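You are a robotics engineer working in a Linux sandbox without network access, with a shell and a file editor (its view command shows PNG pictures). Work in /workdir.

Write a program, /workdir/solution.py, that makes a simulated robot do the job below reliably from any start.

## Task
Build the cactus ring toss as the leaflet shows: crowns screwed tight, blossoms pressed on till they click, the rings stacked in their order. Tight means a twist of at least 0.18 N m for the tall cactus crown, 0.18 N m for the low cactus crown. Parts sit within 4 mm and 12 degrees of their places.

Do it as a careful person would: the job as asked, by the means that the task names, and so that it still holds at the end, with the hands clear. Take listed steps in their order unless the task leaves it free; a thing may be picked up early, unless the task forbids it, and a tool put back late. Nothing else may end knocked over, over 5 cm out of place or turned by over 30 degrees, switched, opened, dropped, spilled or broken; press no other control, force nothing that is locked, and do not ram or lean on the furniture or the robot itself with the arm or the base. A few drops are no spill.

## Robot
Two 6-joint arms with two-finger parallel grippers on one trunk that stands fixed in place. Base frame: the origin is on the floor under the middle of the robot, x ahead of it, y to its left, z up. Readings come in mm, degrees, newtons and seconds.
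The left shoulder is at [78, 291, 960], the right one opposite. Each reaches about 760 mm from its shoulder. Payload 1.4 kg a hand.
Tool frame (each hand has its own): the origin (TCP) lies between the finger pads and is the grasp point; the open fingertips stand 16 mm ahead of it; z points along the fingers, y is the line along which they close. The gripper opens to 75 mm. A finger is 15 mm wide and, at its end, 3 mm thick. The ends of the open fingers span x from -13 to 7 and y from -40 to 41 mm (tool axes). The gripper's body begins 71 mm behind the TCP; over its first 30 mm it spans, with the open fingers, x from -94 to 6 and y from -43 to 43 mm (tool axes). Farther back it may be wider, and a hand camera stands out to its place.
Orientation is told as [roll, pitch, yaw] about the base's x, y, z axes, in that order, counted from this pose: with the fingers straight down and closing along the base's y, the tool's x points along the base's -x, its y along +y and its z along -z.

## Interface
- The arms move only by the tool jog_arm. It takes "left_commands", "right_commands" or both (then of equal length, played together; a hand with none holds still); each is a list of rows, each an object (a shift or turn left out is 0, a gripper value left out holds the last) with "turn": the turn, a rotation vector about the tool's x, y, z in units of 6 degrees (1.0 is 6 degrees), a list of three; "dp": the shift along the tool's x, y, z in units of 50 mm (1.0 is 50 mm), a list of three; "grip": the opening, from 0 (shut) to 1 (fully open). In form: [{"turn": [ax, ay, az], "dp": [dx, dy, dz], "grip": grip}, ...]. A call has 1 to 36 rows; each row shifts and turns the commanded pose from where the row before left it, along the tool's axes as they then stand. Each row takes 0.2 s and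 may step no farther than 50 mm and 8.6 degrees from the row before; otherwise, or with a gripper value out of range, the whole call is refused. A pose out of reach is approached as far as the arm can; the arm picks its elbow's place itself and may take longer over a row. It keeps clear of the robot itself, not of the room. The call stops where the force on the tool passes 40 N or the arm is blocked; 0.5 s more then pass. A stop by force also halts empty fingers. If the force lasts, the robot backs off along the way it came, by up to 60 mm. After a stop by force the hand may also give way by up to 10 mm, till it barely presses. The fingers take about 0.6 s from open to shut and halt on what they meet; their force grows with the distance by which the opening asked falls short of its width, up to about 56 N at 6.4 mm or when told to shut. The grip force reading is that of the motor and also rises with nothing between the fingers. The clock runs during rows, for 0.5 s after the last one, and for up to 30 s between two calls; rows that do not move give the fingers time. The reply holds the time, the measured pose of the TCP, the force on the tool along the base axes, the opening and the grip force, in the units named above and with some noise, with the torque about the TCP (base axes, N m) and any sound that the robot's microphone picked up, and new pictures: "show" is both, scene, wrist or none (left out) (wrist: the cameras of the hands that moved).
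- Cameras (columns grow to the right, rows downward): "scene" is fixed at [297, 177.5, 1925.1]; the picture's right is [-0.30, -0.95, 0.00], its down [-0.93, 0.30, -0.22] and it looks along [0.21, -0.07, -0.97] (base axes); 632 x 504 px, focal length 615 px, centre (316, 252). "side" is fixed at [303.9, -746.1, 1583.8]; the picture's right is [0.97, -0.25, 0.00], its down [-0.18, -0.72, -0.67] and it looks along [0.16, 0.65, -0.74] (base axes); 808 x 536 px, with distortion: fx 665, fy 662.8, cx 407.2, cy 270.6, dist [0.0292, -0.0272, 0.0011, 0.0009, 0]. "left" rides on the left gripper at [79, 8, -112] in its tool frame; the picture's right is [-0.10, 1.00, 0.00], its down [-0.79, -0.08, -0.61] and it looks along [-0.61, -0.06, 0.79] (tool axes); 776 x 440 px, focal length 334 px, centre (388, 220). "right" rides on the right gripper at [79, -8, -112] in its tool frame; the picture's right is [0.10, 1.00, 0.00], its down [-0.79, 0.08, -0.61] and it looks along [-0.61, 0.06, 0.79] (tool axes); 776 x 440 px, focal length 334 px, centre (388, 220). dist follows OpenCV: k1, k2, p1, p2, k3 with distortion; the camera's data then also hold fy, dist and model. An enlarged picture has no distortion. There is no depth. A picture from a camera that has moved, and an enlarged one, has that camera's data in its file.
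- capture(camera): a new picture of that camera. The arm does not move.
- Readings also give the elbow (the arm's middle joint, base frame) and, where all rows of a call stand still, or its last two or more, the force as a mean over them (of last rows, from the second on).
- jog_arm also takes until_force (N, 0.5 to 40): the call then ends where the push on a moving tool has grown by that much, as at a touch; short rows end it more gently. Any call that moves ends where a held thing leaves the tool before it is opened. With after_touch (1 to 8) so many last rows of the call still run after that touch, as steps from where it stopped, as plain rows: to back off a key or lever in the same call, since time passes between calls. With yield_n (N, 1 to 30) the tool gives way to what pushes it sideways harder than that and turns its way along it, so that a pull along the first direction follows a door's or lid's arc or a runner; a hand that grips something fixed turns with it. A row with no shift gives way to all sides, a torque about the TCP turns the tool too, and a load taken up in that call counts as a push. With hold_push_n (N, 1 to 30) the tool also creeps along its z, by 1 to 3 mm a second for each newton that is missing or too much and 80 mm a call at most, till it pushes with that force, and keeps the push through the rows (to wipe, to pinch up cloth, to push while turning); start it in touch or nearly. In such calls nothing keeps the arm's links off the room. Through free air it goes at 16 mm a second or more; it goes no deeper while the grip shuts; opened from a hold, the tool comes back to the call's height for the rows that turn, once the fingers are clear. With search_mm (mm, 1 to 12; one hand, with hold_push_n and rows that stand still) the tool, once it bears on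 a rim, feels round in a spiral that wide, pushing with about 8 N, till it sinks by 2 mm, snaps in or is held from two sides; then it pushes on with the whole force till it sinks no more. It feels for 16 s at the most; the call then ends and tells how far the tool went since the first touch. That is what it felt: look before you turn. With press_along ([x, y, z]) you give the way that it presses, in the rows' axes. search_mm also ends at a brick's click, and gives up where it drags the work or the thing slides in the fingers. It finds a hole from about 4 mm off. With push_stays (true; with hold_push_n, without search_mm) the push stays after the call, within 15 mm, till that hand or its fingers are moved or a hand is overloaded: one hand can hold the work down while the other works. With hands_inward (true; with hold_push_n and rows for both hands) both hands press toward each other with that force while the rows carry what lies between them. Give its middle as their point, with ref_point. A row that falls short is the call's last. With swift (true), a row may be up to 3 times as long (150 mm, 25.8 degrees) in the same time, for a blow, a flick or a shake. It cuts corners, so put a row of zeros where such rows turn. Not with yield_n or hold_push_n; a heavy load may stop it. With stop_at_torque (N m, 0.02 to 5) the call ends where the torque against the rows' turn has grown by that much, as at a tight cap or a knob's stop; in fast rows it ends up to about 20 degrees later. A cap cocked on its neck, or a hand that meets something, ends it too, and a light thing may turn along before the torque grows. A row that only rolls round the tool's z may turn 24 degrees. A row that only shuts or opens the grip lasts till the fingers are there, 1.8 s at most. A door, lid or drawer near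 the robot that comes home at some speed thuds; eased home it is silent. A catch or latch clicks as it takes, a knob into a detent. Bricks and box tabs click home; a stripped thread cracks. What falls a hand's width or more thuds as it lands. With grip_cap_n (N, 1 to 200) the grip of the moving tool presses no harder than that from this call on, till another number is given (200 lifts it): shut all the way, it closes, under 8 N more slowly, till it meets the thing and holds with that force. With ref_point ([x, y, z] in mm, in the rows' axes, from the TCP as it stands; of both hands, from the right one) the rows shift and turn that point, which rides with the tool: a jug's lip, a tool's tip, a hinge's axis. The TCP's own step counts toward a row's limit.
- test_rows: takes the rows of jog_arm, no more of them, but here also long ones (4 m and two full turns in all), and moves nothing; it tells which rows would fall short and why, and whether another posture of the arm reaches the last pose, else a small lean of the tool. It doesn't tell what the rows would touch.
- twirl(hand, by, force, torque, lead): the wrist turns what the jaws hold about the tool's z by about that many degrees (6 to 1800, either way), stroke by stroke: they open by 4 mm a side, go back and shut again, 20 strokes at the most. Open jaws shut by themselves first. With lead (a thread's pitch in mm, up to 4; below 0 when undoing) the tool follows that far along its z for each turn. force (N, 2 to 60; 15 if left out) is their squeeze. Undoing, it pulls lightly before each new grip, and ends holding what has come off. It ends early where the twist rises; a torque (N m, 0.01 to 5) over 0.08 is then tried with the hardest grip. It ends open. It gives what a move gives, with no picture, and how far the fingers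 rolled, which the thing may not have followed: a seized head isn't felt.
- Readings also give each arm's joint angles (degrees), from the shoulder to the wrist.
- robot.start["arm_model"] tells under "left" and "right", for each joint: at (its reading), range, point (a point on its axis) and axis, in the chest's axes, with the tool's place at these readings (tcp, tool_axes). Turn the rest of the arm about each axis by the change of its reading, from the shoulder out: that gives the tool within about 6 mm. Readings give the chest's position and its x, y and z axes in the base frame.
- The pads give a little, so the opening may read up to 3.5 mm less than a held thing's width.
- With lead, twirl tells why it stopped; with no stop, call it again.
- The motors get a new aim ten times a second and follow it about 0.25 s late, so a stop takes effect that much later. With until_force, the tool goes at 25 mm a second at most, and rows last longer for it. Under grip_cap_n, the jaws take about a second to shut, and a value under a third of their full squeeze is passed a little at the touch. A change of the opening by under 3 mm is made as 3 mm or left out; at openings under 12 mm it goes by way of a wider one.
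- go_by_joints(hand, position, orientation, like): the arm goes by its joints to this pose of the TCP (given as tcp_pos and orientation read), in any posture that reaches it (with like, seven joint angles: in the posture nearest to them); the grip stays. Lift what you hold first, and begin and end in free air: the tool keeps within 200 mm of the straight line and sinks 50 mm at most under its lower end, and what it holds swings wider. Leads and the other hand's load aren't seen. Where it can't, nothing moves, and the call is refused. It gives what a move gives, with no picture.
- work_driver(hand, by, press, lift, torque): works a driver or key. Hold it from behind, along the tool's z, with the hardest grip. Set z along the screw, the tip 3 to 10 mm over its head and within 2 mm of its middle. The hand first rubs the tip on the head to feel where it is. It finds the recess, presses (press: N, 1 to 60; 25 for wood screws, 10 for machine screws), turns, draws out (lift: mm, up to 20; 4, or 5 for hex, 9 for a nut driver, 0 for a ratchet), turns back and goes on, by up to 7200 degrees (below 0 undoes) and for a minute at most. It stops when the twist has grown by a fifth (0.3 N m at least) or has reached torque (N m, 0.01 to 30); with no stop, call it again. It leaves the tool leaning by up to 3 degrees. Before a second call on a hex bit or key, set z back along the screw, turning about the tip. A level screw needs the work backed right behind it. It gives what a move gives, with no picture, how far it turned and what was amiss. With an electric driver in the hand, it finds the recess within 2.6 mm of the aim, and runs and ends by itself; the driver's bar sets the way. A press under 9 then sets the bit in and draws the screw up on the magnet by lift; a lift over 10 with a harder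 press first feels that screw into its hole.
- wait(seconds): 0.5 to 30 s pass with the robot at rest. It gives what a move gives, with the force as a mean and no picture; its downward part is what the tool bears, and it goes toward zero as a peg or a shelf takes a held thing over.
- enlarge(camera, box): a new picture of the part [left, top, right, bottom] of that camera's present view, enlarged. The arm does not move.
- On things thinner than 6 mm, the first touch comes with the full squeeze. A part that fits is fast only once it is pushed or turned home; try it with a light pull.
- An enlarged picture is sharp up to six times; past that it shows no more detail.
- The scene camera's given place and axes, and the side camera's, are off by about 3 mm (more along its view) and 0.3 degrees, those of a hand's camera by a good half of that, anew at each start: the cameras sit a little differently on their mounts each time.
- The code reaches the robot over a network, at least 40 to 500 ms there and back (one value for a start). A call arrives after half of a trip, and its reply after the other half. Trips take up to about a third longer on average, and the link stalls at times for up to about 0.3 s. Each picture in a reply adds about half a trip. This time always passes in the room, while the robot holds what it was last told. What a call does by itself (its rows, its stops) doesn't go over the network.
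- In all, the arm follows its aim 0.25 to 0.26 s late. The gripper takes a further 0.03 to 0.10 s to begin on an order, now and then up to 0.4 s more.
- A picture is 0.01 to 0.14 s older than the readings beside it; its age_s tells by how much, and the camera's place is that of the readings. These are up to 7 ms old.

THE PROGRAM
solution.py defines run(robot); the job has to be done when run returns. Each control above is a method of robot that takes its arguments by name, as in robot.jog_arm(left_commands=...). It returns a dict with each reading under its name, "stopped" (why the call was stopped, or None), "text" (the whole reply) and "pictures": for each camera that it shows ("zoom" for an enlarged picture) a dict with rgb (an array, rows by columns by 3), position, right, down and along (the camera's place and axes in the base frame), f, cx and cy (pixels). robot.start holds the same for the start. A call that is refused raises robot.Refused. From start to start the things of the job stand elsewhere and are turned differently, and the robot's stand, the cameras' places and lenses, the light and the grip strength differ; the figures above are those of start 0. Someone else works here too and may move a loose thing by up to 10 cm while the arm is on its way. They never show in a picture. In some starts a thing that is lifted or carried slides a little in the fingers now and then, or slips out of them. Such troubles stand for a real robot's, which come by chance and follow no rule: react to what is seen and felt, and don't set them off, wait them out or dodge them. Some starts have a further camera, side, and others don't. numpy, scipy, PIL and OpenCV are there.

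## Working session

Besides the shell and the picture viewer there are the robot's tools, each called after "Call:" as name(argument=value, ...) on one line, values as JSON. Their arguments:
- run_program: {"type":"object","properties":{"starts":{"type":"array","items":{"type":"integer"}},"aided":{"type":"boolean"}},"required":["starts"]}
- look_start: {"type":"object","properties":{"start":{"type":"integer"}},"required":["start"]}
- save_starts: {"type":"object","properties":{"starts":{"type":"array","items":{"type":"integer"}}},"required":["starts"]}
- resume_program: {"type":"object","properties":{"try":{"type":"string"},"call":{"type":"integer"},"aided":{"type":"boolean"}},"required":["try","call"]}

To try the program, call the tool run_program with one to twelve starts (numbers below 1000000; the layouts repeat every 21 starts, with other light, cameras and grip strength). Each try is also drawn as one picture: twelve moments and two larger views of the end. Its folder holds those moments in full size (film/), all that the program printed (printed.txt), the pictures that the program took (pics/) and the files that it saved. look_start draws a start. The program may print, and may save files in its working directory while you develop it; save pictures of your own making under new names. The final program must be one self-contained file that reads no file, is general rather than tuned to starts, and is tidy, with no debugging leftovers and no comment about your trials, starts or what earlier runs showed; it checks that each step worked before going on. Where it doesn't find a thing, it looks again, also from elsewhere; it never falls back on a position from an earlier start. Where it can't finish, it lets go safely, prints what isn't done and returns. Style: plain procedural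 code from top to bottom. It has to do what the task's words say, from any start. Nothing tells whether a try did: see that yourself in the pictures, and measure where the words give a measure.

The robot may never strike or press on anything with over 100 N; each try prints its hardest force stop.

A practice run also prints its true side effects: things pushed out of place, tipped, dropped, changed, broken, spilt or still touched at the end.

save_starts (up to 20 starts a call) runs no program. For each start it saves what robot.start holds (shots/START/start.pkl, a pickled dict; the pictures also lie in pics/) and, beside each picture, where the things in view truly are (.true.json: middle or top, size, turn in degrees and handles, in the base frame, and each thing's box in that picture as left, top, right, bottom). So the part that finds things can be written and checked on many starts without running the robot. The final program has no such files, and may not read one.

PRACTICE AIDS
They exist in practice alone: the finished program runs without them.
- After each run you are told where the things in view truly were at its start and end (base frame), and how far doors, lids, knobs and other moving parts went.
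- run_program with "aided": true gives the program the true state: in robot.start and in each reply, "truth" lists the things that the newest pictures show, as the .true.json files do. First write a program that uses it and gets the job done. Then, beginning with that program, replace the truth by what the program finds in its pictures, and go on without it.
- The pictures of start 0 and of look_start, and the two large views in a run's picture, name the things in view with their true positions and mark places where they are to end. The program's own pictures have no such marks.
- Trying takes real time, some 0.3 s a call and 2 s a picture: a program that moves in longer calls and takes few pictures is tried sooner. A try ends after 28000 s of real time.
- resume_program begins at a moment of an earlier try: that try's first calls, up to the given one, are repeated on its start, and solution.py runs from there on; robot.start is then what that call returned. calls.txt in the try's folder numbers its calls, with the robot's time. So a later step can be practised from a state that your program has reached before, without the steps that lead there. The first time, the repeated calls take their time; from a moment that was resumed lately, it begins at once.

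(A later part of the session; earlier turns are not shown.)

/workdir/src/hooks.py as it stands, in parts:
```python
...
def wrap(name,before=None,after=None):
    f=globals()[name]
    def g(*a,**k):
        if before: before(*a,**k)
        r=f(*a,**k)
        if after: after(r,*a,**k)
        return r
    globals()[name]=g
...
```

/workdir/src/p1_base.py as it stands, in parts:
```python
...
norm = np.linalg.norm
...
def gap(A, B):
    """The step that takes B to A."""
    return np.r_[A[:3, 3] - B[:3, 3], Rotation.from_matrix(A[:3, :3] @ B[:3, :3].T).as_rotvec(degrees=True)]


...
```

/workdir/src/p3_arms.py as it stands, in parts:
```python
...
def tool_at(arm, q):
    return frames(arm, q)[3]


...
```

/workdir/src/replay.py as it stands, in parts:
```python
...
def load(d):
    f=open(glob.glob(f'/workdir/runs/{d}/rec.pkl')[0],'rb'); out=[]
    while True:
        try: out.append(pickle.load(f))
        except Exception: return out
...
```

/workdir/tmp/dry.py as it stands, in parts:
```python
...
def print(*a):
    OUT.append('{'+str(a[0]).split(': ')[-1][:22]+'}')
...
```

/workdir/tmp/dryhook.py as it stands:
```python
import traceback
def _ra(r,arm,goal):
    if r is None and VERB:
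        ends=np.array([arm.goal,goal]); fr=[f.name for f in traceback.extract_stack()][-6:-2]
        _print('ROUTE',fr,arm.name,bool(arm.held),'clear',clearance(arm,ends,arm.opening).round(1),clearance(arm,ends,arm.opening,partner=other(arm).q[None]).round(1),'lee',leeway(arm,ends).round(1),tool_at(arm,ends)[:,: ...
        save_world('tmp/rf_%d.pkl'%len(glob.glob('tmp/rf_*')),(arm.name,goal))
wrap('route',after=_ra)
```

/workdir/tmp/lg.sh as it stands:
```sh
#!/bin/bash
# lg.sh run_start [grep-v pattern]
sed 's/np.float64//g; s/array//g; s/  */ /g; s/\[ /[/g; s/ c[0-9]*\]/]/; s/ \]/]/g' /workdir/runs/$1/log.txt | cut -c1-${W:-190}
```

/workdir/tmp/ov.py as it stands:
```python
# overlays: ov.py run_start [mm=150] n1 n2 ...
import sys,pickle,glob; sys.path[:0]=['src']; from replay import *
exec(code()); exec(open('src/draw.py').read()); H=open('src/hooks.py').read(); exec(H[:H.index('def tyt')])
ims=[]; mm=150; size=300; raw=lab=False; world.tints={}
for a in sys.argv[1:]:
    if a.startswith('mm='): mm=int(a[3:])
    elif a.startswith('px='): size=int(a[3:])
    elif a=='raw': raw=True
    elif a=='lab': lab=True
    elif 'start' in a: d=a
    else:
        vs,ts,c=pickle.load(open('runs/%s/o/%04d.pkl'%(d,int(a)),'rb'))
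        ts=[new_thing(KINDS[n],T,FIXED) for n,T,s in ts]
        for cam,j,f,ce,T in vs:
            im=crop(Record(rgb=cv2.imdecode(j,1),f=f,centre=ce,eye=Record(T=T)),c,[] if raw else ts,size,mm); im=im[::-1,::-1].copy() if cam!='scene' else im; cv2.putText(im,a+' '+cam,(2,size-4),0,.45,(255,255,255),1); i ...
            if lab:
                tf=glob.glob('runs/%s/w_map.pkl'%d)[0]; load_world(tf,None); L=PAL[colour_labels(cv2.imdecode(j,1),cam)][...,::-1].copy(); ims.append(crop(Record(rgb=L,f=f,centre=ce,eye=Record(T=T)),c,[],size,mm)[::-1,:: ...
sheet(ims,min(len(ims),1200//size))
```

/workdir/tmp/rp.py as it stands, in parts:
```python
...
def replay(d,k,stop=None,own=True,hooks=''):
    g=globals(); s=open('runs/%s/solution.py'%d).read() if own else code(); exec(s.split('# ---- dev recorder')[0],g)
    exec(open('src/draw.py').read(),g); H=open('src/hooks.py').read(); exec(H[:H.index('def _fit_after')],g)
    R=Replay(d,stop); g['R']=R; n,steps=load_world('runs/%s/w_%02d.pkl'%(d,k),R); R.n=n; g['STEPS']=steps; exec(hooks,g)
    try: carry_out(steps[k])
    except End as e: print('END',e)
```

```bash
cd /workdir; W=200 tmp/lg.sh 024_start3 | grep -B4 'board is not' ; W=200 tmp/lg.sh 024_start23 | grep -B3 -E 'board is not|blocked \(hand on something outside\); the commanded pose is now the measured one.\]|did not get'; W=200 tmp/lg.sh 024_start28 | grep -B3 'board is not'; W=200 tmp/lg.sh 024_start33 | grep -B2 'board is not'; sed -n '/^def matches/,/^def merit/p' src/p2_vision.py
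```

```text
[738 t1482] fit eyes [-2. -0.4 0.3 -0.3 -0.1 0.1] pink blossom 0.86
[745 t1492] held 23.8
[749 t1504] fit eyes [0.1 -0.6 2.3 -0.1 0. -0.1] [0.1 1.3 -1.7 0.1 -0.2 0.] pink blossom 0.74
[749 t1504] sight slip [-4.9 0.7 2.8 -1.2 4.3 1.3] part-board [-109. 6.9 226.6] up [4.2 -2.8] ['0.00', '0.00']
[749 t1504] pink blossom: the board is not where it was
[263 t501] take right short trunk [456.5 -190. 729.7] y36 t41 s7 -> GOAL [606.8 81.3 809.1] y16 t48 s0 cost 4.7
[266 t510] fit eyes [-1.4 -0.1 1. -0.1 -0.1 0.] short trunk 0.96
[270 t519] held 32.9
[272 t525] short trunk: the right arm did not get where it was sent
--
[434 t852] held 32.9
[438 t868] fit eyes [2.4 -1.5 -0.1 -0. 0.1 0.2] [0.1 1.3 -0.2 0.1 -0.3 -0.3] tall crown 0.95
[438 t868] sight slip [-0.2 0.7 -4.5 -0. 1.8 0.1] part-board [-106.4 -5.3 170.5] up [1.9 -1.2] ['0.00', '0.00']
[438 t868] tall crown: the board is not where it was
--
[457 t923] held 32.9
[461 t938] fit eyes [1.9 -1.5 0.5 -0. 0. 0.2] [0.2 1.5 -0.4 0.1 -0.2 -0.3] tall crown 0.95
[461 t938] sight slip [0.8 1.1 -3.9 -0.7 1.4 2.2] part-board [-106.7 -5.6 168.8] up [0.8 -3.6] ['0.00', '0.00']
[461 t938] tall crown: the board is not where it was
--
[833 t1818] held 23.9
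[837 t1829] fit eyes [0. -0.2 1.1 0. -0. 0.1] [1.6 1. -0.7 0.2 -0.2 -0.2] pink blossom 0.71
[837 t1829] sight slip [1.1 0.2 0. -0.6 3.9 0.7] part-board [-108.2 1.5 221.4] up [3.5 -2.2] ['0.00', '0.00']
[837 t1829] pink blossom: the board is not where it was
--
[922 t2014] lower to 123.0 False lag [0.9 0.2 4.8 0.1 0.1 0.2] F [6.4, -3.0, 5.6]
[924 t2014] fit eyes [1.2 -0.8 0.4 0. -0. 0.1] [0.8 1.6 -0.7 0.1 -0.2 -0.1] yellow blossom 0.68
[924 t2014] sight slip [0.5 0.1 0.5 -1.4 0.2 1.2] part-board [14.8 0.4 127.6] up [-0.6 -1.9] ['0.95', '0.86']
[930 t2038] SAYS ['stopped in row 13 (left hand): the arm was blocked (hand on something outside); the commanded pose is now the measured one']
[930 t2042] yellow blossom: stopped in row 13 (left hand): the arm was blocked (hand on something outside); the commanded pose is now the measured one
[935 t2061] yellow blossom: the left arm did not get where it was sent
[242 t451] lower to 78.0 True lag [0.3 -0.5 -3.6 0.4 0.7 0.] F [-2.1, 2.4, 2.0]
[244 t451] fit eyes [1.2 1. 0.9 0.3 -0.3 0.] [-1. -1. 2.1 -0. 0.2 -0.] cactus arm 0.92
[244 t451] sight slip [0.4 -0.3 -1.1 -2.5 -1.6 -0.3] part-board [14.5 -0.2 75.3] up [-1.2 -0.8] ['0.54', '0.36']
[244 t451] cactus arm: the board is not where it was
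[601 t1184] fit eyes [-1.6 -5.9 -1.1 0.1 0.4 -0.2] [1.4 6. -4.3 -0.1 -0.2 -0.1] orange ring 0.82
[601 t1184] sight slip [-1.4 -0.3 1.2 0.4 -3.6 -0.4] part-board [125. -4.3 84.7] up [-2.2 -1.4] ['0.63', '0.04']
[601 t1184] orange ring: the board is not where it was
def matches(view, things, gate):
    """For each thing, the outline points that lie nearer to it than to any other of its colour."""
    origin, found = view.eye.T[:3, 3], []
    for colour in {t.kind.colour for t in things}:
        xy, normals, beyond = outline(view, colour)
        d, least, tried = rays(view, xy), np.full(len(xy), np.inf), []
        keep = np.zeros(len(xy), bool)
        near = {}
        for thing in (t for t in things if t.kind.colour == colour):
            to = middle_of(thing) - origin
            near[thing] = np.flatnonzero((d @ to > 20) & (to @ to - (d @ to) ** 2 < (thing.kind.radius + gate) ** 2))
            keep[near[thing][::1 + len(near[thing]) // (400 if colour == WOOD else 110)]] = True
        for thing, index in near.items():
            index = index[keep[index]]
            if len(index) > 4:
                miss, points = graze(thing, origin, d[index])
                least[index] = np.minimum(least[index], miss)
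                tried.append((thing, index, miss, points))
        for thing, index, miss, points in tried:
            own = (miss <= least[index]) & (miss < gate)
            if thing.play is ON_POST or thing.play is MOUNTED:
                # The post cuts a notch into the outline of a part that sits on it.
                off_axis = unit(np.cross(d[index], thing.T[:3, 2])) @ (origin - thing.T[:3, 3])
                own &= (np.abs(off_axis) > 10) | (miss > -0.7) | (beyond[index] != WOOD)
            index, miss, points = index[own], miss[own], points[own]
            if len(index) > 4:
                out = slope(thing.kind.shape, points) @ thing.T[:3, :3].T
                out = unit(out - d[index] * (out * d[index]).sum(1, keepdims=True))
                points = placed(thing.T, points)
                found.append(Record(thing=thing, miss=miss, points=points, out=out, beyond=beyond[index],
                                    facing=((out @ view.eye.T[:3, :2]) * normals[index]).sum(1) > 0.5,
                                    pixel=norm(points - origin, axis=1) / view.f))
    return found


def fit(views, things, scales=(6, 4, 2.5, 1.5, 1, 0.6, 0.5), eyes=True, focus=None):
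    """Move the things, and the cameras too, till the models agree with the outlines, above all near the focus."""
    nodes = list(things) + (list({id(v.eye): v.eye for v in views}.values()) if eyes else [])
    slots = {node: np.arange(6 * i, 6 * i + 6) for i, node in enumerate(nodes)}
    for scale in scales:
        ties = np.eye(6 * len(nodes))
        for thing in (t for t in things if t.carrier):
            thing.expected = thing.carrier.T @ thing.seat
            if thing.carrier in slots:
                lever = np.radians(np.cross(np.eye(3), thing.T[:3, 3] - thing.carrier.T[:3, 3])).T
                ties[np.ix_(slots[thing], slots[thing.carrier])] = -np.eye(6) - np.pad(lever, ((0, 3), (3, 0)))
        springs = ties.T * np.concatenate([node.play ** -2.0 for node in nodes])
        H, pull = springs @ ties, springs @ np.concatenate([gap(node.T, node.expected) for node in nodes])
        for view in views:
            for m in matches(view, things, 3 * scale + 3):
                # An edge against the dark may be that of a shadow, on the table or on the thing itself.
                shady = (m.beyond == OTHER) & ((m.points[:, 2] < world.table + 5) | (m.miss < -0.3 * m.pixel - 0.2))
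                weight = np.where(shady, 0.15, 1) * m.facing
                weight /= (1 + m.miss ** 2 / (scale ** 2 + m.pixel ** 2)) ** 2
                if focus is not None:
                    weight /= 1 + (norm(m.points - focus, axis=1) / 60) ** 2
                weight /= (0.04 + 0.25 * m.pixel ** 2 + 0.1 * scale ** 2) * (1 + weight.sum() / 25)
                movers = [(m.thing, -1)] + [(view.eye, 1)] * eyes
                J = np.hstack([sign * np.hstack([m.out, np.radians(np.cross(m.points - node.T[:3, 3], m.out))])
                               for node, sign in movers])
                if m.thing.kind.round:
                    J[:, 3:6] -= np.outer(J[:, 3:6] @ m.thing.T[:3, 2], m.thing.T[:3, 2])
                # The outline as a whole may come out a little fat or thin.
                swell, firmness = J.T @ weight, weight.sum() + 1 / (0.04 + 0.25 * m.pixel.mean() ** 2)
                slot = np.concatenate([slots[node] for node, _ in movers])
                H[np.ix_(slot, slot)] += J.T @ (J * weight[:, None]) - np.outer(swell, swell) / firmness
                pull[slot] += J.T @ (weight * m.miss) - swell * (weight @ m.miss) / firmness
        steps = -np.linalg.solve(H, pull)
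        for node, slot in slots.items():
            node.T, node.firmness = nudged(node.T, steps[slot]), H[np.ix_(slot, slot)]
    for thing in things:
        thing.expected = nudged(thing.expected, gap(thing.T, thing.expected) * (thing.play > 5))


def spill(view, thing, rivals):
    """The share of the thing's rim past which its colour goes on, with no rival to account for it."""
    origin, middle = view.eye.T[:3, 3], middle_of(thing)
    grid = np.linspace(-1, 1, 24) * (thing.kind.radius + 10)
    points = middle + np.column_stack(combinations(grid, grid)) @ np.linalg.svd((middle - origin)[None])[2][1:]
    d = unit(points - origin)
    miss = graze(thing, origin, d)[0] - 1.5 - 1.5 * norm(middle - origin) / view.f
    rim = (miss > 0) & (miss < thing.kind.radius / 5)
    d = d[rim & (seen_labels(view, points) == thing.kind.colour)]
    for rival in rivals:
        d = d[graze(rival, origin, d)[0] > 3] if len(d) else d
    return len(d) / (rim.sum() + 1)


def cover(view, thing):
    """The shares of the thing's place in the picture that show its colour, and that show bare ground."""
    labels = seen_labels(view, placed(thing.T, thing.kind.probes))
    own = labels == thing.kind.colour
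    return own.mean(), np.mean(~own & ((labels == TABLE) | (labels == WOOD)))


def sharpness(view, thing):
    return 1 / (0.5 + norm(middle_of(thing) - view.eye.T[:3, 3]) / view.f)


def best_views(views, thing):
    """The four views that show the thing best, each from another place."""
    ranked = sorted(views, key=lambda v: sum(cover(v, thing)) ** 3 * sharpness(v, thing))
    last = {v.eye: v for v in ranked}
    return [v for v in ranked[::-1] if last[v.eye] is v][:4]


def agreement(views, thing, glimpse=0.15):
    """How well the pictures bear the thing out (0 to 1), and how much of it they show (in whole views)."""
    colour = thing.kind.colour
    ground = (TABLE,) if colour == WOOD else (TABLE, WOOD)
    rivals = [t for t in world.things if t.kind.colour == colour and t is not thing]
    total = shown = weights = 0.0
    for view in views:
        own, bare = cover(view, thing)
        if own + bare < glimpse:
            continue
        close = 0.0
        for m in matches(view, rivals + [thing], 8):
            if m.thing is thing:
                hit = m.facing / (1 + (m.miss ** 2 / (1 + 2 * m.pixel ** 2)) ** 2)
                stray = np.isin(m.beyond, ground) | (colour == WOOD) & (m.beyond == OTHER) & (m.miss < -3)
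                close = hit.sum() / (np.maximum(hit, stray).sum() + 1)
        weight = (own + bare) ** 2 * sharpness(view, thing)
        if thing.kind.name.endswith('crown'):
            pin = placed(thing.T, np.array([[0, 0, thing.kind.height + 3]]))
            close *= 1 - 0.15 * (seen_labels(view, pin)[0] == TABLE)
        total += weight * close * own / (own + bare) * (1 - spill(view, thing, rivals))
        weights += weight
        shown += own + bare
    return total / (weights + 1e-9), shown


# ---------------------------------------------------------------- finding things

PART_COLOURS = (GREEN, LIME, YELLOW, ORANGE, RED, PINK, BLUE, WHITE)
ANY_WAY = shift(np.zeros((500, 3)))
ANY_WAY[:, :3, :3] = Rotation.random(500, 1).as_matrix()


def ground_under(point):
    for thing in world.things:
        if thing.kind.colour == WOOD and thing.kind.shape(*local(thing.T, point)[:2], 6.0) < 0:
            return world.table + (BOARD_TOP if thing is world.board else RACK_TOP)
    return world.table


def explained(view, colour):
    mask = np.zeros(view.labels.shape, np.uint8)
    for thing in world.things:
        if thing.kind.colour == colour:
            paint(mask, view, placed(thing.T, thing.kind.skin[::7]), 4 + thing.kind.radius / 25)
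    return mask


def guesses(view, seed, what, poses, count):
    """Slide the kind's silhouette over the picture near the seed, in each pose; the best fits first."""
    cells, cell = 80, max(2.4, what.radius / 22)
    origin = view.eye.T[:3, 3]
    axes = np.linalg.svd((seed - origin)[None])[2][1:]
    window = seed + (np.moveaxis(np.indices((cells, cells)), 0, -1) - cells // 2) * cell @ axes
    labels = seen_labels(view, window)
    own = labels == what.colour
    fresh = own & (sample(explained(view, what.colour), pixels(view, window), cv2.INTER_NEAREST) == 0)
    bare = ~own & ((labels == TABLE) | (labels == WOOD))
    spectra = np.fft.rfft2(np.array([fresh + 0.3 * (own & ~fresh) - 1.0 * bare, fresh], np.float32))
    slide = np.fft.fftfreq(cells, 1 / cells)
    allowed = np.hypot(*np.meshgrid(slide, slide)) * cell < min(what.radius + 5, 130)
    found = []
    for T in poses:
        points = (what.skin - what.middle) @ T[:3, :3].T
        body = np.zeros((cells, cells), np.uint8)
        body[tuple(np.round(points @ axes.T / cell).astype(int).T + cells // 2)] = 1
        rim = cv2.dilate(body, square(5)) - body
        both = np.fft.rfft2(np.array([body, rim], np.float32)).conj()
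        scores = np.fft.irfft2(spectra[0] * both[0] - spectra[1] * both[1]) * allowed / body.sum()
        i, j = np.unravel_index(scores.argmax(), scores.shape)
        towards = seed + np.array([slide[i], slide[j]]) * cell @ axes - origin
        z = (world.table if what.colour == WOOD else ground_under(origin + towards)) - points[:, 2].min()
        middle = origin + towards * (z - origin[2]) / min(towards[2], -1)
        found.append((scores[i, j], shift(middle - placed(T, what.middle[None])[0]) @ T))
    best = []
    for score, T in sorted(found, key=lambda f: -f[0]):
        if len(best) < count and all(norm(gap(T, U)[3:]) > 25 for _, U in best):
            best.append((score, T))
    return best


def merit(thing):
```

```bash
cd /workdir; python tmp/ov.py mm=260 px=300 024_start28 244 024_start33 601 024_start3 749 024_start23 438 ; W=170 tmp/lg.sh 024_start33 | sed -n '/STEP 12/,/STEP 13/p' | head -24
```

```text
[579 t1129] STEP 12 orange ring
[582 t1144] survey 1 things 17 board (([519.4, 48.5]), (-87.3)) []
[583 t1144] take left orange ring [270.9 -103.8 725.3] y-89 t47 s-0 -> GOAL [525.6 -81.3 764.2] y18 t48 s-0 cost 4.9
[587 t1156] fit eyes [-0.1 1.2 1.3 0. 0. 0.1] orange ring 0.98
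[593 t1165] held 57.2
[598 t1181] fit eyes [0.5 -1.6 -1.3 0.4 -0.2 0.1] [-0.3 0.9 1.4 0. 0.2 -0.2] orange ring 0.87
[598 t1181] sight slip [1.4 0.4 -0.8 -0.2 0.4 0.2] part-board [130.7 -2.2 97.3] up [0.8 -1.2] ['0.91', '0.35']
[601 t1184] fit eyes [-1.6 -5.9 -1.1 0.1 0.4 -0.2] [1.4 6. -4.3 -0.1 -0.2 -0.1] orange ring 0.82
[601 t1184] sight slip [-1.4 -0.3 1.2 0.4 -3.6 -0.4] part-board [125. -4.3 84.7] up [-2.2 -1.4] ['0.63', '0.04']
[601 t1184] orange ring: the board is not where it was
[606 t1201] fit eyes [0.5 -5.8 -1. 0.1 -0.2 -0.4] orange ring 0.95
[606 t1201] sight slip [1.6 0.2 -0.9 -0.5 1.2 0.5] part-board [113.4 -143.8 44.5] up [0. -1.1] 
[613 t1216] survey 2 things 17 board (([519.3, 48.6]), (-87.3)) []
[613 t1216] take right orange ring [378.4 -74.8 725.6] y35 t12 s1 -> GOAL [525.4 -81.3 757.2] y-42 t12 s-0 cost 3.8
[616 t1225] fit eyes [0.1 -0.3 -0.5 0. 0.2 -0.1] orange ring 0.98
[623 t1236] held 57.5
[627 t1248] fit eyes [1.3 -0.7 -0.6 0. 0.1 0.1] [0. 0.9 0.2 -0.2 0. 0.1] orange ring 0.99
[627 t1248] sight slip [-0. 0.6 0.4 0.2 -0.8 -0.1] part-board [128.4 0.8 105.9] up [-0.2 0.8] ['0.97', '0.61']
[630 t1251] fit eyes [0.5 -0.2 -1.9 -0. 0.2 0.1] [0.6 0.6 0.4 -0.2 0.1 0.1] orange ring 0.98
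[630 t1251] sight slip [0. 0. 0. -0.1 0.1 0.] part-board [128.5 -2.9 88.8] up [0.5 -0.2] ['0.92', '0.60']
[638 t1259] lower to 78.0 True lag [1.1 -0.6 -1.5 -0.1 -0. 0.1] F [5.6, 3.8, 1.5]
[640 t1259] fit eyes [0.6 -0.4 -0.9 0.1 0.2 0.1] [0.4 0.9 0.2 -0.2 0.1 0.1] orange ring 0.96
[640 t1259] sight slip [-0.1 -0. 0.2 0.1 -0.1 -0.] part-board [130.9 -0.5 76.2] up [0.2 0.2] ['0.93', '0.58']
[643 t1264] lower to 37.0 True lag [1.3 -0.2 0.3 0.1 -0.2 0.] F [0.2, 0.6, 1.6]
```

View /workdir/tmp/a.png

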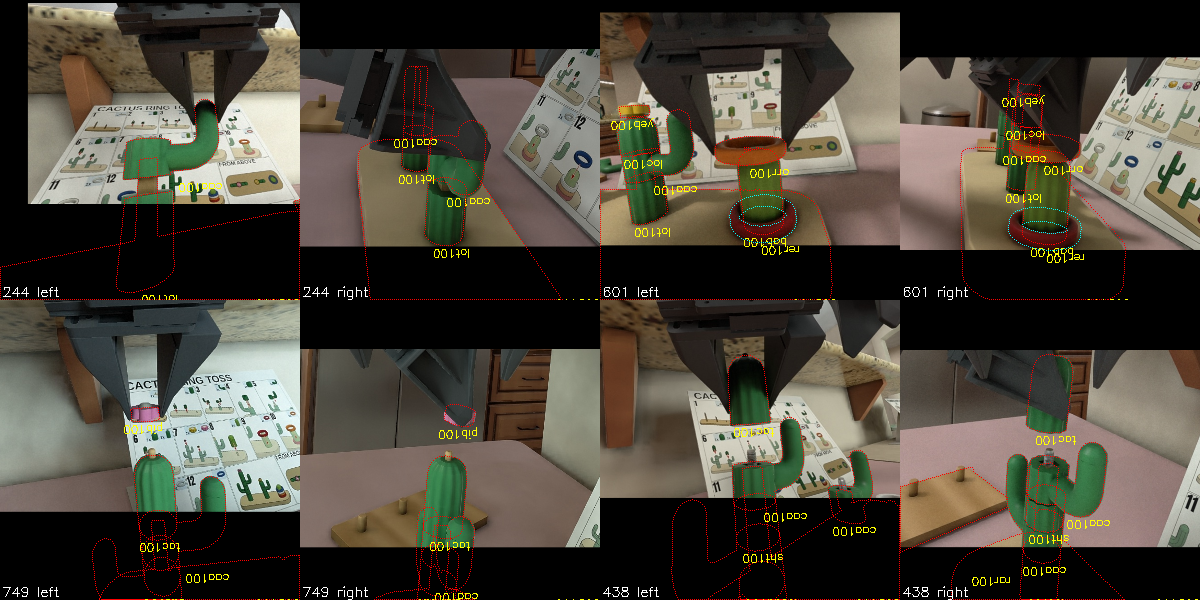

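```bash
cd /workdir; python tmp/ov.py lab mm=150 px=300 024_start33 598 601; sed -n '1,/^def graze/p' src/p2_vision.py | head -120
```

```text
# ---------------------------------------------------------------- pictures

HUES = ((WOOD, 245, 300, 0.19), (GREEN, 185, 231, 0.45), (LIME, 231, 258, 0.5), (YELLOW, 258, 277, 0.56),
        (YELLOW, 258, 284, 0.85), (ORANGE, 292, 325, 0.55), (ORANGE, 284, 325, 0.85), (RED, 340, 375, 0.55),
        (PINK, 18, 55, 0.25), (BLUE, 115, 170, 0.45))


def square(size):
    return np.ones((size, size), np.uint8)


def sample(image, xy, how=cv2.INTER_LINEAR):
    xy = xy.astype(np.float32)
    return cv2.remap(image, xy[..., 0], xy[..., 1], how)


def filled(mask):
    contours = cv2.findContours(mask.astype(np.uint8), cv2.RETR_EXTERNAL, cv2.CHAIN_APPROX_SIMPLE)[0]
    return cv2.drawContours(np.zeros(mask.shape, np.uint8), contours, -1, 1, -1) > 0


def colour_labels(rgb, camera):
    """Name each pixel's colour, judged against the table's own tint in this camera."""
    logs = np.log(cv2.GaussianBlur(rgb, (0, 0), 0.8).astype(np.float32) + 4)
    u, v, light = logs[..., 0] - logs[..., 1], logs[..., 2] - logs[..., 1], logs[..., 1]
    vivid = ((u < -0.4) & ((v < -0.15) | (v > 0.3)) | (u > 0.9)) & (light > 3.2)
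    vivid = cv2.morphologyEx(vivid.astype(np.uint8), cv2.MORPH_OPEN, square(5))
    top = cv2.dilate(vivid, square(31)) > cv2.dilate(vivid, square(13))
    top &= (u > 0.06) & (u < 0.36) & (np.abs(v) < 0.18) & (light > 4)
    tints = world.tints.setdefault(camera, [])
    if top.sum() > 1500:
        tints.append([np.median(u[top]), np.median(v[top])])
    u0, v0 = np.median(tints, axis=0) if tints else (0.2, 0.0)
    u, v = u - u0, v - v0
    strength, hue = np.hypot(u, v), np.degrees(np.arctan2(v, u))
    labels = np.where((strength < 0.16) & (u > -0.105) & (light > 3.5), TABLE, OTHER).astype(np.uint8)
    table = (labels == TABLE).astype(np.float32)
    level = (cv2.blur(table * light, (61, 61)) + 0.05) / (cv2.blur(table, (61, 61)) + 0.01)
    labels[(u <= -0.105) & (u > -0.42) & (np.abs(v) < 0.2) & (light > level - 0.12)] = WHITE
    for colour, low, high, least in HUES:
        labels[((hue - low) % 360 < high - low) & (strength > least) & (light > 2.6)] = colour
    if camera == 'scene':
        # From afar the yellow blossom is as pale as wood, but it is small and bright.
        count, patches, boxes, _ = cv2.connectedComponentsWithStats(np.isin(labels, (WOOD, YELLOW)).astype(np.uint8))
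        bright = (np.abs(hue + 89) < 8) & (strength > 0.36) & (light > level - 0.15)
        small = (np.bincount(patches[bright], minlength=count) > 0.25 * boxes[:, 4]) & (boxes[:, 2:4].max(1) < 80)
        labels[small[patches]] = YELLOW
    labels[filled(labels == GREEN) & (labels == OTHER)] = GREEN
    for petals in (PINK, YELLOW):
        labels[filled(labels == petals)] = petals
    return labels


def camera_pose(picture):
    T = shift(picture['position'])
    T[:3, :3] = Rotation.from_matrix(np.column_stack([picture[k] for k in ('right', 'down', 'along')])).as_matrix()
    return T


def new_view(picture, camera, eye):
    labels = colour_labels(picture['rgb'], camera)
    return Record(camera=camera, eye=eye, rgb=picture['rgb'], labels=labels, outlines={}, f=picture['f'],
                  centre=np.array([picture['cx'], picture['cy']]) - 0.5)


def pixels(view, points):
    p = local(view.eye.T, points)
    return np.clip(view.centre + view.f * p[..., :2] / np.maximum(p[..., 2:], 1), -9999, 9999)


def in_picture(view, point, border=0.0):
    return (np.abs(pixels(view, point[None])[0] / view.rgb.shape[1::-1] - 0.5) < 0.5 - border).all()


def rays(view, xy):
    return unit(np.column_stack([(xy - view.centre) / view.f, np.ones(len(xy))])) @ view.eye.T[:3, :3].T


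def at_height(view, xy, z):
    origin, d = view.eye.T[:3, 3], rays(view, xy)
    return origin + d * (z - origin[2]) / np.minimum(d[:, 2:], -1e-3)


def seen_labels(view, points):
    """The colours seen at these points; OTHER where the picture doesn't tell."""
    xy = pixels(view, points).reshape(-1, points.shape[-2], 2)
    return sample(view.labels, xy, cv2.INTER_NEAREST).reshape(points.shape[:-1])


def paint(mask, view, centres, radii):
    depths = local(view.eye.T, centres)[:, 2]
    for xy, radius, depth in zip(pixels(view, centres), np.broadcast_to(radii, depths.shape), depths):
        if depth > 1.5 * radius:
            cv2.circle(mask, (int(xy[0]), int(xy[1])), int(radius * view.f / depth + 1), 1, -1)


def outline(view, colour):
    """Edge points of a colour to a fraction of a pixel, their outward normals and the colour outside."""
    if colour not in view.outlines:
        mask = cv2.morphologyEx((view.labels == colour).astype(np.uint8), cv2.MORPH_OPEN, square(3))
        contours = [c[::2, 0] for c in cv2.findContours(mask, cv2.RETR_LIST, cv2.CHAIN_APPROX_NONE)[0] if len(c) > 14]
        xy = np.vstack(contours + [np.zeros((0, 2), int)])[:30000]
        xy = xy[((xy > 4) & (xy < np.array(mask.shape[::-1]) - 5)).all(1)]
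        if len(xy) == 0:
            view.outlines[colour] = xy, xy, np.zeros(0, int)
            return view.outlines[colour]
        soft = cv2.GaussianBlur(mask.astype(np.float32), (0, 0), 1.6)
        x, y = xy.T
        normals = unit(np.column_stack([soft[y, x - 1] - soft[y, x + 1], soft[y - 1, x] - soft[y + 1, x]]))
        across = xy[:, None] + normals[:, None] * np.arange(-2.5, 3.6, 0.5)[:, None]
        tones = sample(view.rgb.astype(np.float32), across)
        tones -= 0.8 * tones.mean(2, keepdims=True)
        inner, outer = tones[:, :2].mean(1, keepdims=True), tones[:, -2:].mean(1, keepdims=True)
        share = ((tones - outer) * (inner - outer)).sum(2) / (((inner - outer) ** 2).sum(2) + 1e-6)
        edge = 0.5 * np.clip(share, 0, 1).sum(1) - 2.75
        beyond = sample(view.labels, across[:, -1:], cv2.INTER_NEAREST)[:, 0]
        view.outlines[colour] = xy + normals * edge[:, None], normals, beyond
    return view.outlines[colour]
```

View /workdir/tmp/a.png

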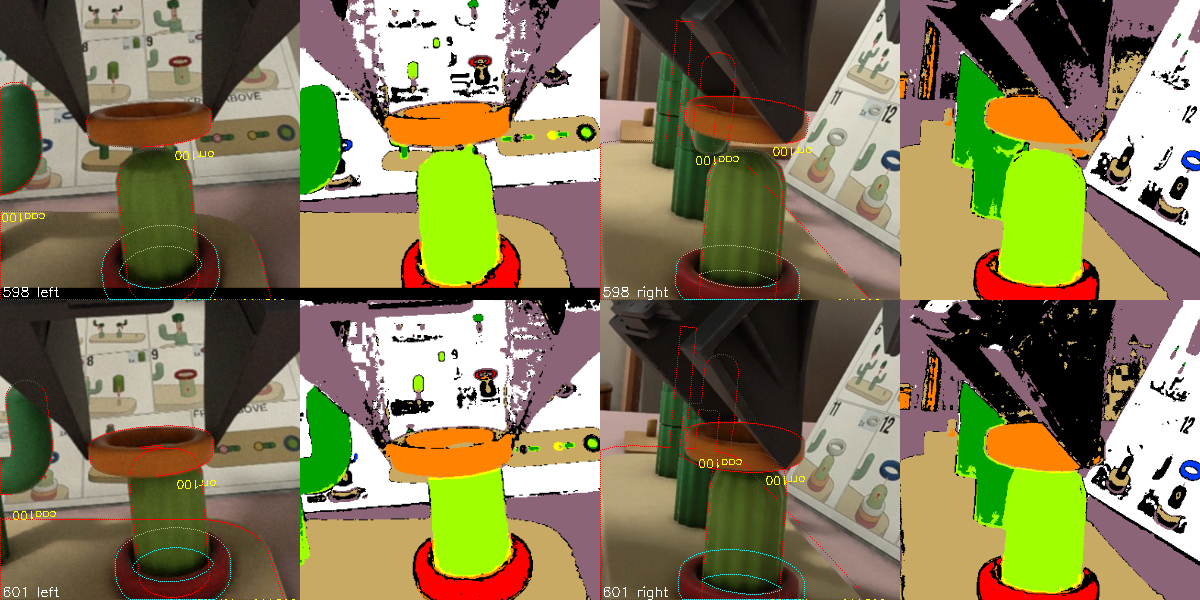

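```bash
cd /workdir; cat src/replay.py; cat > tmp/calls.py <<'EOF'
import sys; sys.path[:0]=['src']; from replay import *
import re
d=sys.argv[1]; L=load(d)
for n in range(int(sys.argv[2]),int(sys.argv[3])+1):
    name,kw,r=L[n]; k={a:(len(b) if 'commands' in a else b) for a,b in kw.items()}
    if name in('capture','enlarge'): print(n,name,kw.get('camera')); continue
    h=sys.argv[4]
    print(n,name,k if name=='jog_arm' else '',r.get('t'),r.get(h+'_tcp_pos'),r.get(h+'_orientation'),'F',r.get(h+'_ft_force'),r.get(h+'_joint angles'),r.get(h+'_opening'),[l for l in r.get('text',str(r)).split('\n') if not re.match(r'(t:|left_|right_|chest|left joints|right joints|taken|enlarged|stops so)', l)])
EOF
python tmp/calls.py 024_start3 378 381 right;  W=170 tmp/lg.sh 024_start3 | grep -B4 'did not get'; python tmp/calls.py 024_start23 269 272 right; python tmp/calls.py 024_start23 925 935 left
```

```text
import pickle,sys,glob,time,numpy as np,cv2
np.set_printoptions(precision=1,suppress=True,linewidth=220)
def load(d):
    f=open(glob.glob(f'/workdir/runs/{d}/rec.pkl')[0],'rb'); out=[]
    while True:
        try: out.append(pickle.load(f))
        except Exception: return out
def unpack(r):
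    r=dict(r)
    if r.get('pictures'): r['pictures']={k:{**p,'rgb':cv2.imdecode(p['rgb'],1)} for k,p in r['pictures'].items()}
    return r
class End(BaseException): pass
class Replay:
    class Refused(Exception): pass
    def __init__(s,d,stop=None): s.L=load(d); s.start=unpack(s.L[0][2]); s.n=0; s.stop=stop or len(s.L)-1
    def __getattr__(s,name):
        def call(**kw):
            if s.n>=s.stop: raise End('stop at %d'%s.n)
            s.n+=1
            if s.L[s.n][0]!=name: raise End('diverged at %d: %s vs %s'%(s.n,name,s.L[s.n][0]))
            if 'refused' in s.L[s.n][2]: raise s.Refused(s.L[s.n][2]['refused'])
            return unpack(s.L[s.n][2])
        return call
def code(): return ''.join(open(f).read() for f in sorted(glob.glob('/workdir/src/p[0-9]*.py')))
378 jog_arm {'right_commands': 1, 'grip_cap_n': 20} 703.5 [368.5, -151.5, 731.6] [-3.4, 26.4, 48.7] F [-2.2, -0.8, 1.5] [32.6, 67.2, 0.0, 68.6, 68.7, 100.4, -14.6] 33.1 []
379 jog_arm {'right_commands': 7} 705.5 [371.5, -150.2, 782.3] [-3.4, 26.3, 48.6] F [-0.8, -0.1, -2.4] [32.5, 61.3, 0.0, 67.7, 75.4, 100.4, -14.7] 33.1 []
380 jog_arm {'right_commands': 31} 713.0 [618.3, 159.0, 980.4] [7.6, -70.0, 31.0] F [-10.7, -9.2, 0.7] [39.3, 66.5, 0.0, 28.5, 14.8, 90.1, 2.8] 33.1 []
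381 go_by_joints  713.9 [617.6, 157.6, 978.6] [7.0, -69.4, 31.6] F [-7.5, -5.8, -0.8] [39.3, 66.8, 0.0, 27.9, 15.7, 90.1, 2.7] 33.1 []
[370 t688] survey 1 things 17 board (([611. , 35.7]), (-95.5)) [('rack', (0.5)), ('short trunk', (0.8))]
[371 t688] take right tall crown [369.6 -170.1 748.] y-128 t30 s-0 -> GOAL [621.2 140.7 873.5] y40 t60 s0 cost 3.9
[374 t696] fit eyes [-0.6 -0.8 0.8 -0. 0.1 -0.1] tall crown 0.97
[379 t706] held 33.1
[381 t714] tall crown: the right arm did not get where it was sent
269 jog_arm {'right_commands': 1, 'grip_cap_n': 18} 517.0 [455.9, -191.5, 746.9] [-2.3, -45.6, 32.1] F [-1.1, 0.1, 2.1] [12.0, 34.5, 0.0, 135.0, -33.9, 78.0, -14.2] 32.9 []
270 jog_arm {'right_commands': 7} 519.1 [454.0, -194.2, 794.6] [-2.0, -45.1, 31.7] F [-2.3, -0.6, -1.1] [11.7, 23.6, 0.0, 134.5, -22.0, 78.0, -14.3] 32.9 []
271 jog_arm {'right_commands': 21} 524.2 [596.9, 78.3, 901.4] [-7.1, -48.5, 23.2] F [-4.0, -5.1, 1.4] [39.2, 70.5, 0.0, 22.4, 41.0, 108.9, 11.1] 32.9 []
272 go_by_joints  525.1 [597.6, 77.3, 903.2] [-7.3, -48.7, 23.2] F [-5.0, -4.5, -0.9] [39.1, 70.6, 0.0, 22.0, 41.2, 109.0, 11.0] 32.9 []
925 jog_arm {'left_commands': 4} 2017.2 [600.6, -25.5, 867.5] [-12.2, -41.1, -21.2] F [0.8, 0.4, -1.0] [28.8, 61.3, 0.0, 45.4, 31.3, 82.8, 5.7] 22.8 []
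926 jog_arm {'left_commands': 23} 2022.5 [600.2, -26.5, 864.8] [-12.6, -41.1, -20.9] F [-0.5, 0.2, -0.2] [28.8, 61.2, 0.0, 46.3, 30.4, 82.7, 6.0] 22.8 []
927 jog_arm {'left_commands': 23} 2027.8 [600.1, -26.0, 866.5] [-12.8, -40.9, -20.7] F [-0.1, 0.0, 1.3] [28.7, 61.3, 0.0, 45.5, 31.2, 82.6, 6.1] 22.8 []
928 jog_arm {'left_commands': 23} 2033.2 [601.1, -25.9, 866.2] [-12.9, -41.1, -20.6] F [5.5, -2.6, 0.7] [28.6, 61.3, 0.0, 45.9, 30.6, 82.4, 6.1] 22.8 []
929 jog_arm {'left_commands': 23} 2038.5 [600.8, -26.2, 862.8] [-13.0, -41.1, -20.6] F [-6.4, 3.1, -1.4] [28.7, 61.5, 0.0, 46.2, 30.1, 82.4, 6.1] 22.8 []
930 jog_arm {'left_commands': 23} 2041.6 [600.0, -28.3, 859.7] [-13.1, -41.6, -20.7] F [-9.0, 5.4, 0.0] [28.9, 61.0, 0.0, 48.2, 28.2, 82.4, 6.1] 22.9 ['stopped in row 13 (left hand): the arm was blocked (hand on something outside); the commanded pose is now the measured one']
931 jog_arm {'left_commands': 1} 2042.7 [596.8, -26.9, 858.2] [-12.7, -40.2, -21.0] F [-5.7, 3.7, -1.1] [28.9, 61.5, 0.0, 46.8, 30.4, 82.5, 6.1] 39.9 []
932 jog_arm {'left_commands': 12} 2045.8 [581.9, -13.0, 914.1] [-11.2, -38.8, -21.8] F [9.4, -5.7, 0.6] [28.7, 55.6, 0.0, 44.4, 40.4, 83.1, 5.4] 39.9 []
933 jog_arm {'right_commands': 26} 2051.8 [582.1, -12.7, 914.4] [-11.2, -38.8, -21.8] F [2.4, -1.8, -0.3] [28.7, 55.6, 0.0, 44.3, 40.4, 83.1, 5.4] 39.9 []
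934 jog_arm {'left_commands': 36} 2059.8 [215.0, 547.2, 1048.6] [2.3, -10.5, 54.7] F [1.8, 1.9, 0.9] [-56.6, 6.2, 0.0, 81.3, 81.9, 91.9, -1.9] 39.9 []
935 go_by_joints  2060.7 [215.5, 547.1, 1048.5] [2.1, -10.5, 54.5] F [-0.3, -0.1, -0.4] [-56.5, 6.3, 0.0, 81.3, 81.9, 91.8, -1.9] 39.9 []
```

```bash
cd /workdir; W=170 tmp/lg.sh 024_start23 | sed -n '/STEP 9/,/STEP 10/p' | grep -v 'fit eyes' | cut -c1-150; for s in 10 23 33 35; do tmp/lg.sh 024_start$s | grep -B3 pressed | grep -E 'sight|pressed' | cut -c1-110; done; python tmp/ov.py mm=80 px=300 024_start23 924 970 968 2>&1 | tail -1; ls runs/024_start23/o | sed -n '/^092/,/^098/p' | tr '\n' ' '
```

```text
[894 t1958] STEP 9 yellow blossom
[897 t1973] survey 1 things 17 board (([600.7, -10.6]), (-90.2)) [('short trunk', (0.8)), ('pink blossom', (0.71))]
[898 t1973] take left yellow blossom [377.8 282.1 723.6] y-0 t42 s-0 -> GOAL [600.6 -25.6 842.1] y-30 t42 s-0 cost 4.4
[908 t1991] held 22.8
[912 t2002] sight slip [0.8 0.4 -1.1 -2.7 -0.4 2.4] part-board [12.8 3.9 151.4] up [-2.2 -2.7] ['0.95', '0.91']
[915 t2005] sight slip [0. 0.6 0.3 -1.6 0.1 1.5] part-board [14.8 1.5 138.5] up [-1.3 -2.2] ['0.96', '0.89']
[922 t2014] lower to 123.0 False lag [0.9 0.2 4.8 0.1 0.1 0.2] F [6.4, -3.0, 5.6]
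[924 t2014] sight slip [0.5 0.1 0.5 -1.4 0.2 1.2] part-board [14.8 0.4 127.6] up [-0.6 -1.9] ['0.95', '0.86']
[930 t2038] SAYS ['stopped in row 13 (left hand): the arm was blocked (hand on something outside); the commanded pose is now the measured one']
[930 t2042] yellow blossom: stopped in row 13 (left hand): the arm was blocked (hand on something outside); the commanded pose is now the measured one
[935 t2061] yellow blossom: the left arm did not get where it was sent
[937 t2062] survey 1 things 17 board (([600.7, -10.5]), (-90.2)) [('short trunk', (0.8)), ('pink blossom', (0.71))]
[938 t2062] take right yellow blossom [600.5 -26.7 850.8] y31 t49 s1 -> GOAL [600.7 -25.5 842.1] y30 t48 s-0 cost 4.4
[945 t2080] held 23.6
[949 t2088] sight slip [1.4 -0.8 -0.4 -0.5 0.2 0.6] part-board [15.2 -3.2 143.4] up [1. -0.4] ['0.98', '0.91']
[952 t2091] sight slip [0. 0. 0. -0.1 1. 0.1] part-board [15.6 -0.7 138.1] up [0.8 0.2] ['0.98', '0.91']
[958 t2099] lower to 123.0 False lag [2.6 1.2 9.7 0.5 -0.8 -0.] F [-1.6, -1.2, 2.9]
[960 t2099] sight slip [-0. -0. 0.1 -0.2 0.9 0.2] part-board [13.9 1.4 132.7] up [0.1 -0.4] ['0.98', '0.90']
[968 t2132] felt [1.5 0.8 -1.9 0.2 -0.1 -0.1]
[969 t2133] lower to 123.0 True lag [1.8 1.1 3.7 0.4 -0.5 -0.1] F [-5.1, -3.2, 3.5]
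[971 t2133] sight slip [0.8 0.2 0. -1.1 2.5 1.3] part-board [14.7 0.1 126.3] up [2.7 -0.6] ['0.94', '0.88']
[974 t2142] SAYS ['heard: snap']
[974 t2147] pressed True
[978 t2150] on post yellow blossom [-0.3 0.1 2. 0.3 2.2 -0.] 0.82
[978 t2150] STEP 10 barrel
[869 t1862] sight slip [0.2 0. -0.3 0.1 1.3 -0.1] part-board [-105.6 -0.3 199.6] up [1.5 -0.] ['0.96', '0.00']
[872 t1876] pressed True
[900 t1933] sight slip [0.5 -0.2 0.1 0. -1.4 -0.] part-board [14.4 0.7 128.3] up [-1.6 -0.9] ['0.74', '0.91']
[903 t1946] pressed True
[888 t1945] sight slip [0.4 0.1 -0.2 -0.9 2.2 0.8] part-board [-105.8 -0. 199.5] up [1.4 -1.8] ['0.93', '0.00'
[890 t1953] pressed True
[971 t2133] sight slip [0.8 0.2 0. -1.1 2.5 1.3] part-board [14.7 0.1 126.3] up [2.7 -0.6] ['0.94', '0.88']
[974 t2147] pressed True
[500 t985] sight slip [1.9 0.1 0.5 -1. 6. 1.5] part-board [15. -0.1 126.5] up [5.6 1.4] ['0.89', '0.85']
[503 t1000] pressed True
[473 t1010] sight slip [0.3 0. -0.5 -0.5 1.1 0.4] part-board [15.1 -1.3 128.4] up [1. -0.3] ['0.99', '0.82']
[475 t1018] pressed True
FileNotFoundError: [Errno 2] No such file or directory: 'runs/024_start23/o/0970.pkl'
0924.pkl 0941.pkl 0949.pkl 0952.pkl 0960.pkl 0971.pkl 0978.pkl 0986.pkl 
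```

```bash
cd /workdir; cat tmp/rp.py
```

```text
# replay a step of a run with the run's own code:  exec this, then  R=replay('019_start4',7,stop,hooks)
import sys,pickle,glob,os; sys.path[:0]=['src','tmp']; from replay import *
def replay(d,k,stop=None,own=True,hooks=''):
    g=globals(); s=open('runs/%s/solution.py'%d).read() if own else code(); exec(s.split('# ---- dev recorder')[0],g)
    exec(open('src/draw.py').read(),g); H=open('src/hooks.py').read(); exec(H[:H.index('def _fit_after')],g)
    R=Replay(d,stop); g['R']=R; n,steps=load_world('runs/%s/w_%02d.pkl'%(d,k),R); R.n=n; g['STEPS']=steps; exec(hooks,g)
    try: carry_out(steps[k])
    except End as e: print('END',e)
```

```bash
cd /workdir; cat > tmp/r1.py <<'EOF'
exec(open('tmp/rp.py').read())
d,k,n=sys.argv[1],int(sys.argv[2]),int(sys.argv[3])
replay(d,k,n,hooks='''
def _ra(r,arm,goal):
    if R.n>=n-2: print('route',arm.name); print(r)
wrap('route',after=_ra)
def _pl(r,arm,rows,**o):
    if R.n>=n-1: print(R.n,'q',arm.q,'goal',arm.goal,'cmd',arm.command,gap(tool_at(arm,arm.q),tool_at(arm,arm.goal)),'maxrow',max(norm(r.get('dp',0))*50 for r in rows),max(norm(r.get('turn',0))*6 for r in rows)); print(arm.offsets)
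wrap('play',after=_pl)
''')
EOF
python tmp/r1.py 024_start3 6 380; python tmp/r1.py 024_start23 4 271; grep -E '^ *(380|381)' runs/024_start3/calls.txt | cut -c1-300
```

```text
379 q [ 32.6  61.3  67.7  75.5  10.3 -14.6] goal [ 32.7  60.5  69.2  74.6  10.2 -14.5] cmd [ 32.6  59.6  68.6  75.   10.2 -14.6] [ 2.1  0.4 -0.2 -0.3  0.2  0.1] maxrow 15.30846202698584 0.9563652308332151
[-0.2  0.2 -0.7  5.  -0.9 -2.7]
route right
[[ 32.7  60.5  69.2  74.6  10.2 -14.5]
 [ 32.6  55.4  66.8  82.   10.2 -14.6]
 [ 39.2  38.2  58.8  17.5   0.1   2.9]
 [ 39.4  67.2  30.6  16.6   0.2   3. ]]
380 q [39.1 66.6 28.4 14.8  0.3  2.8] goal [39.4 67.2 30.6 16.6  0.2  3. ] cmd [39.6 67.9 30.  16.1  0.4  3.1] [ 9.3  3.2 29.5  2.6 -3.6 -0.2] maxrow 37.14399818373004 7.587982324797123
[-0.2  0.2 -0.7  5.  -0.9 -2.7]
END stop at 380
270 q [ 11.8  23.7 134.6 -22.  -12.1 -14.3] goal [ 11.8  23.6 134.6 -22.3 -12.1 -14.3] cmd [ 11.8  22.8 134.  -21.8 -12.2 -14.3] [-0.5 -0.5 -0.7 -0.1  0.2 -0.1] maxrow 14.903266458372515 0.8166183865713457
[-1.1  0.3 -0.9  3.  -2.3  4.2]
route right
[[ 11.8  23.6 134.6 -22.3 -12.1 -14.3]
 [ 16.2  21.1 112.1  -0.7   2.1  -3.9]
 [ 39.4  73.2  14.5  43.6  18.2  11.4]]
271 q [39.  70.7 22.1 41.2 18.8 11.1] goal [39.4 73.2 14.5 43.6 18.2 11.4] cmd [39.8 74.  19.5 44.  18.7 11.7] [ -2.3 -10.3 -16.7  -2.3   1.8  -0.6] maxrow 33.78488912898073 3.5915258810505115
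[-1.1  0.3 -0.9  3.  -2.3  4.2]
END stop at 271
380 713.0 s jog_arm
381 713.9 s go_by_joints
```

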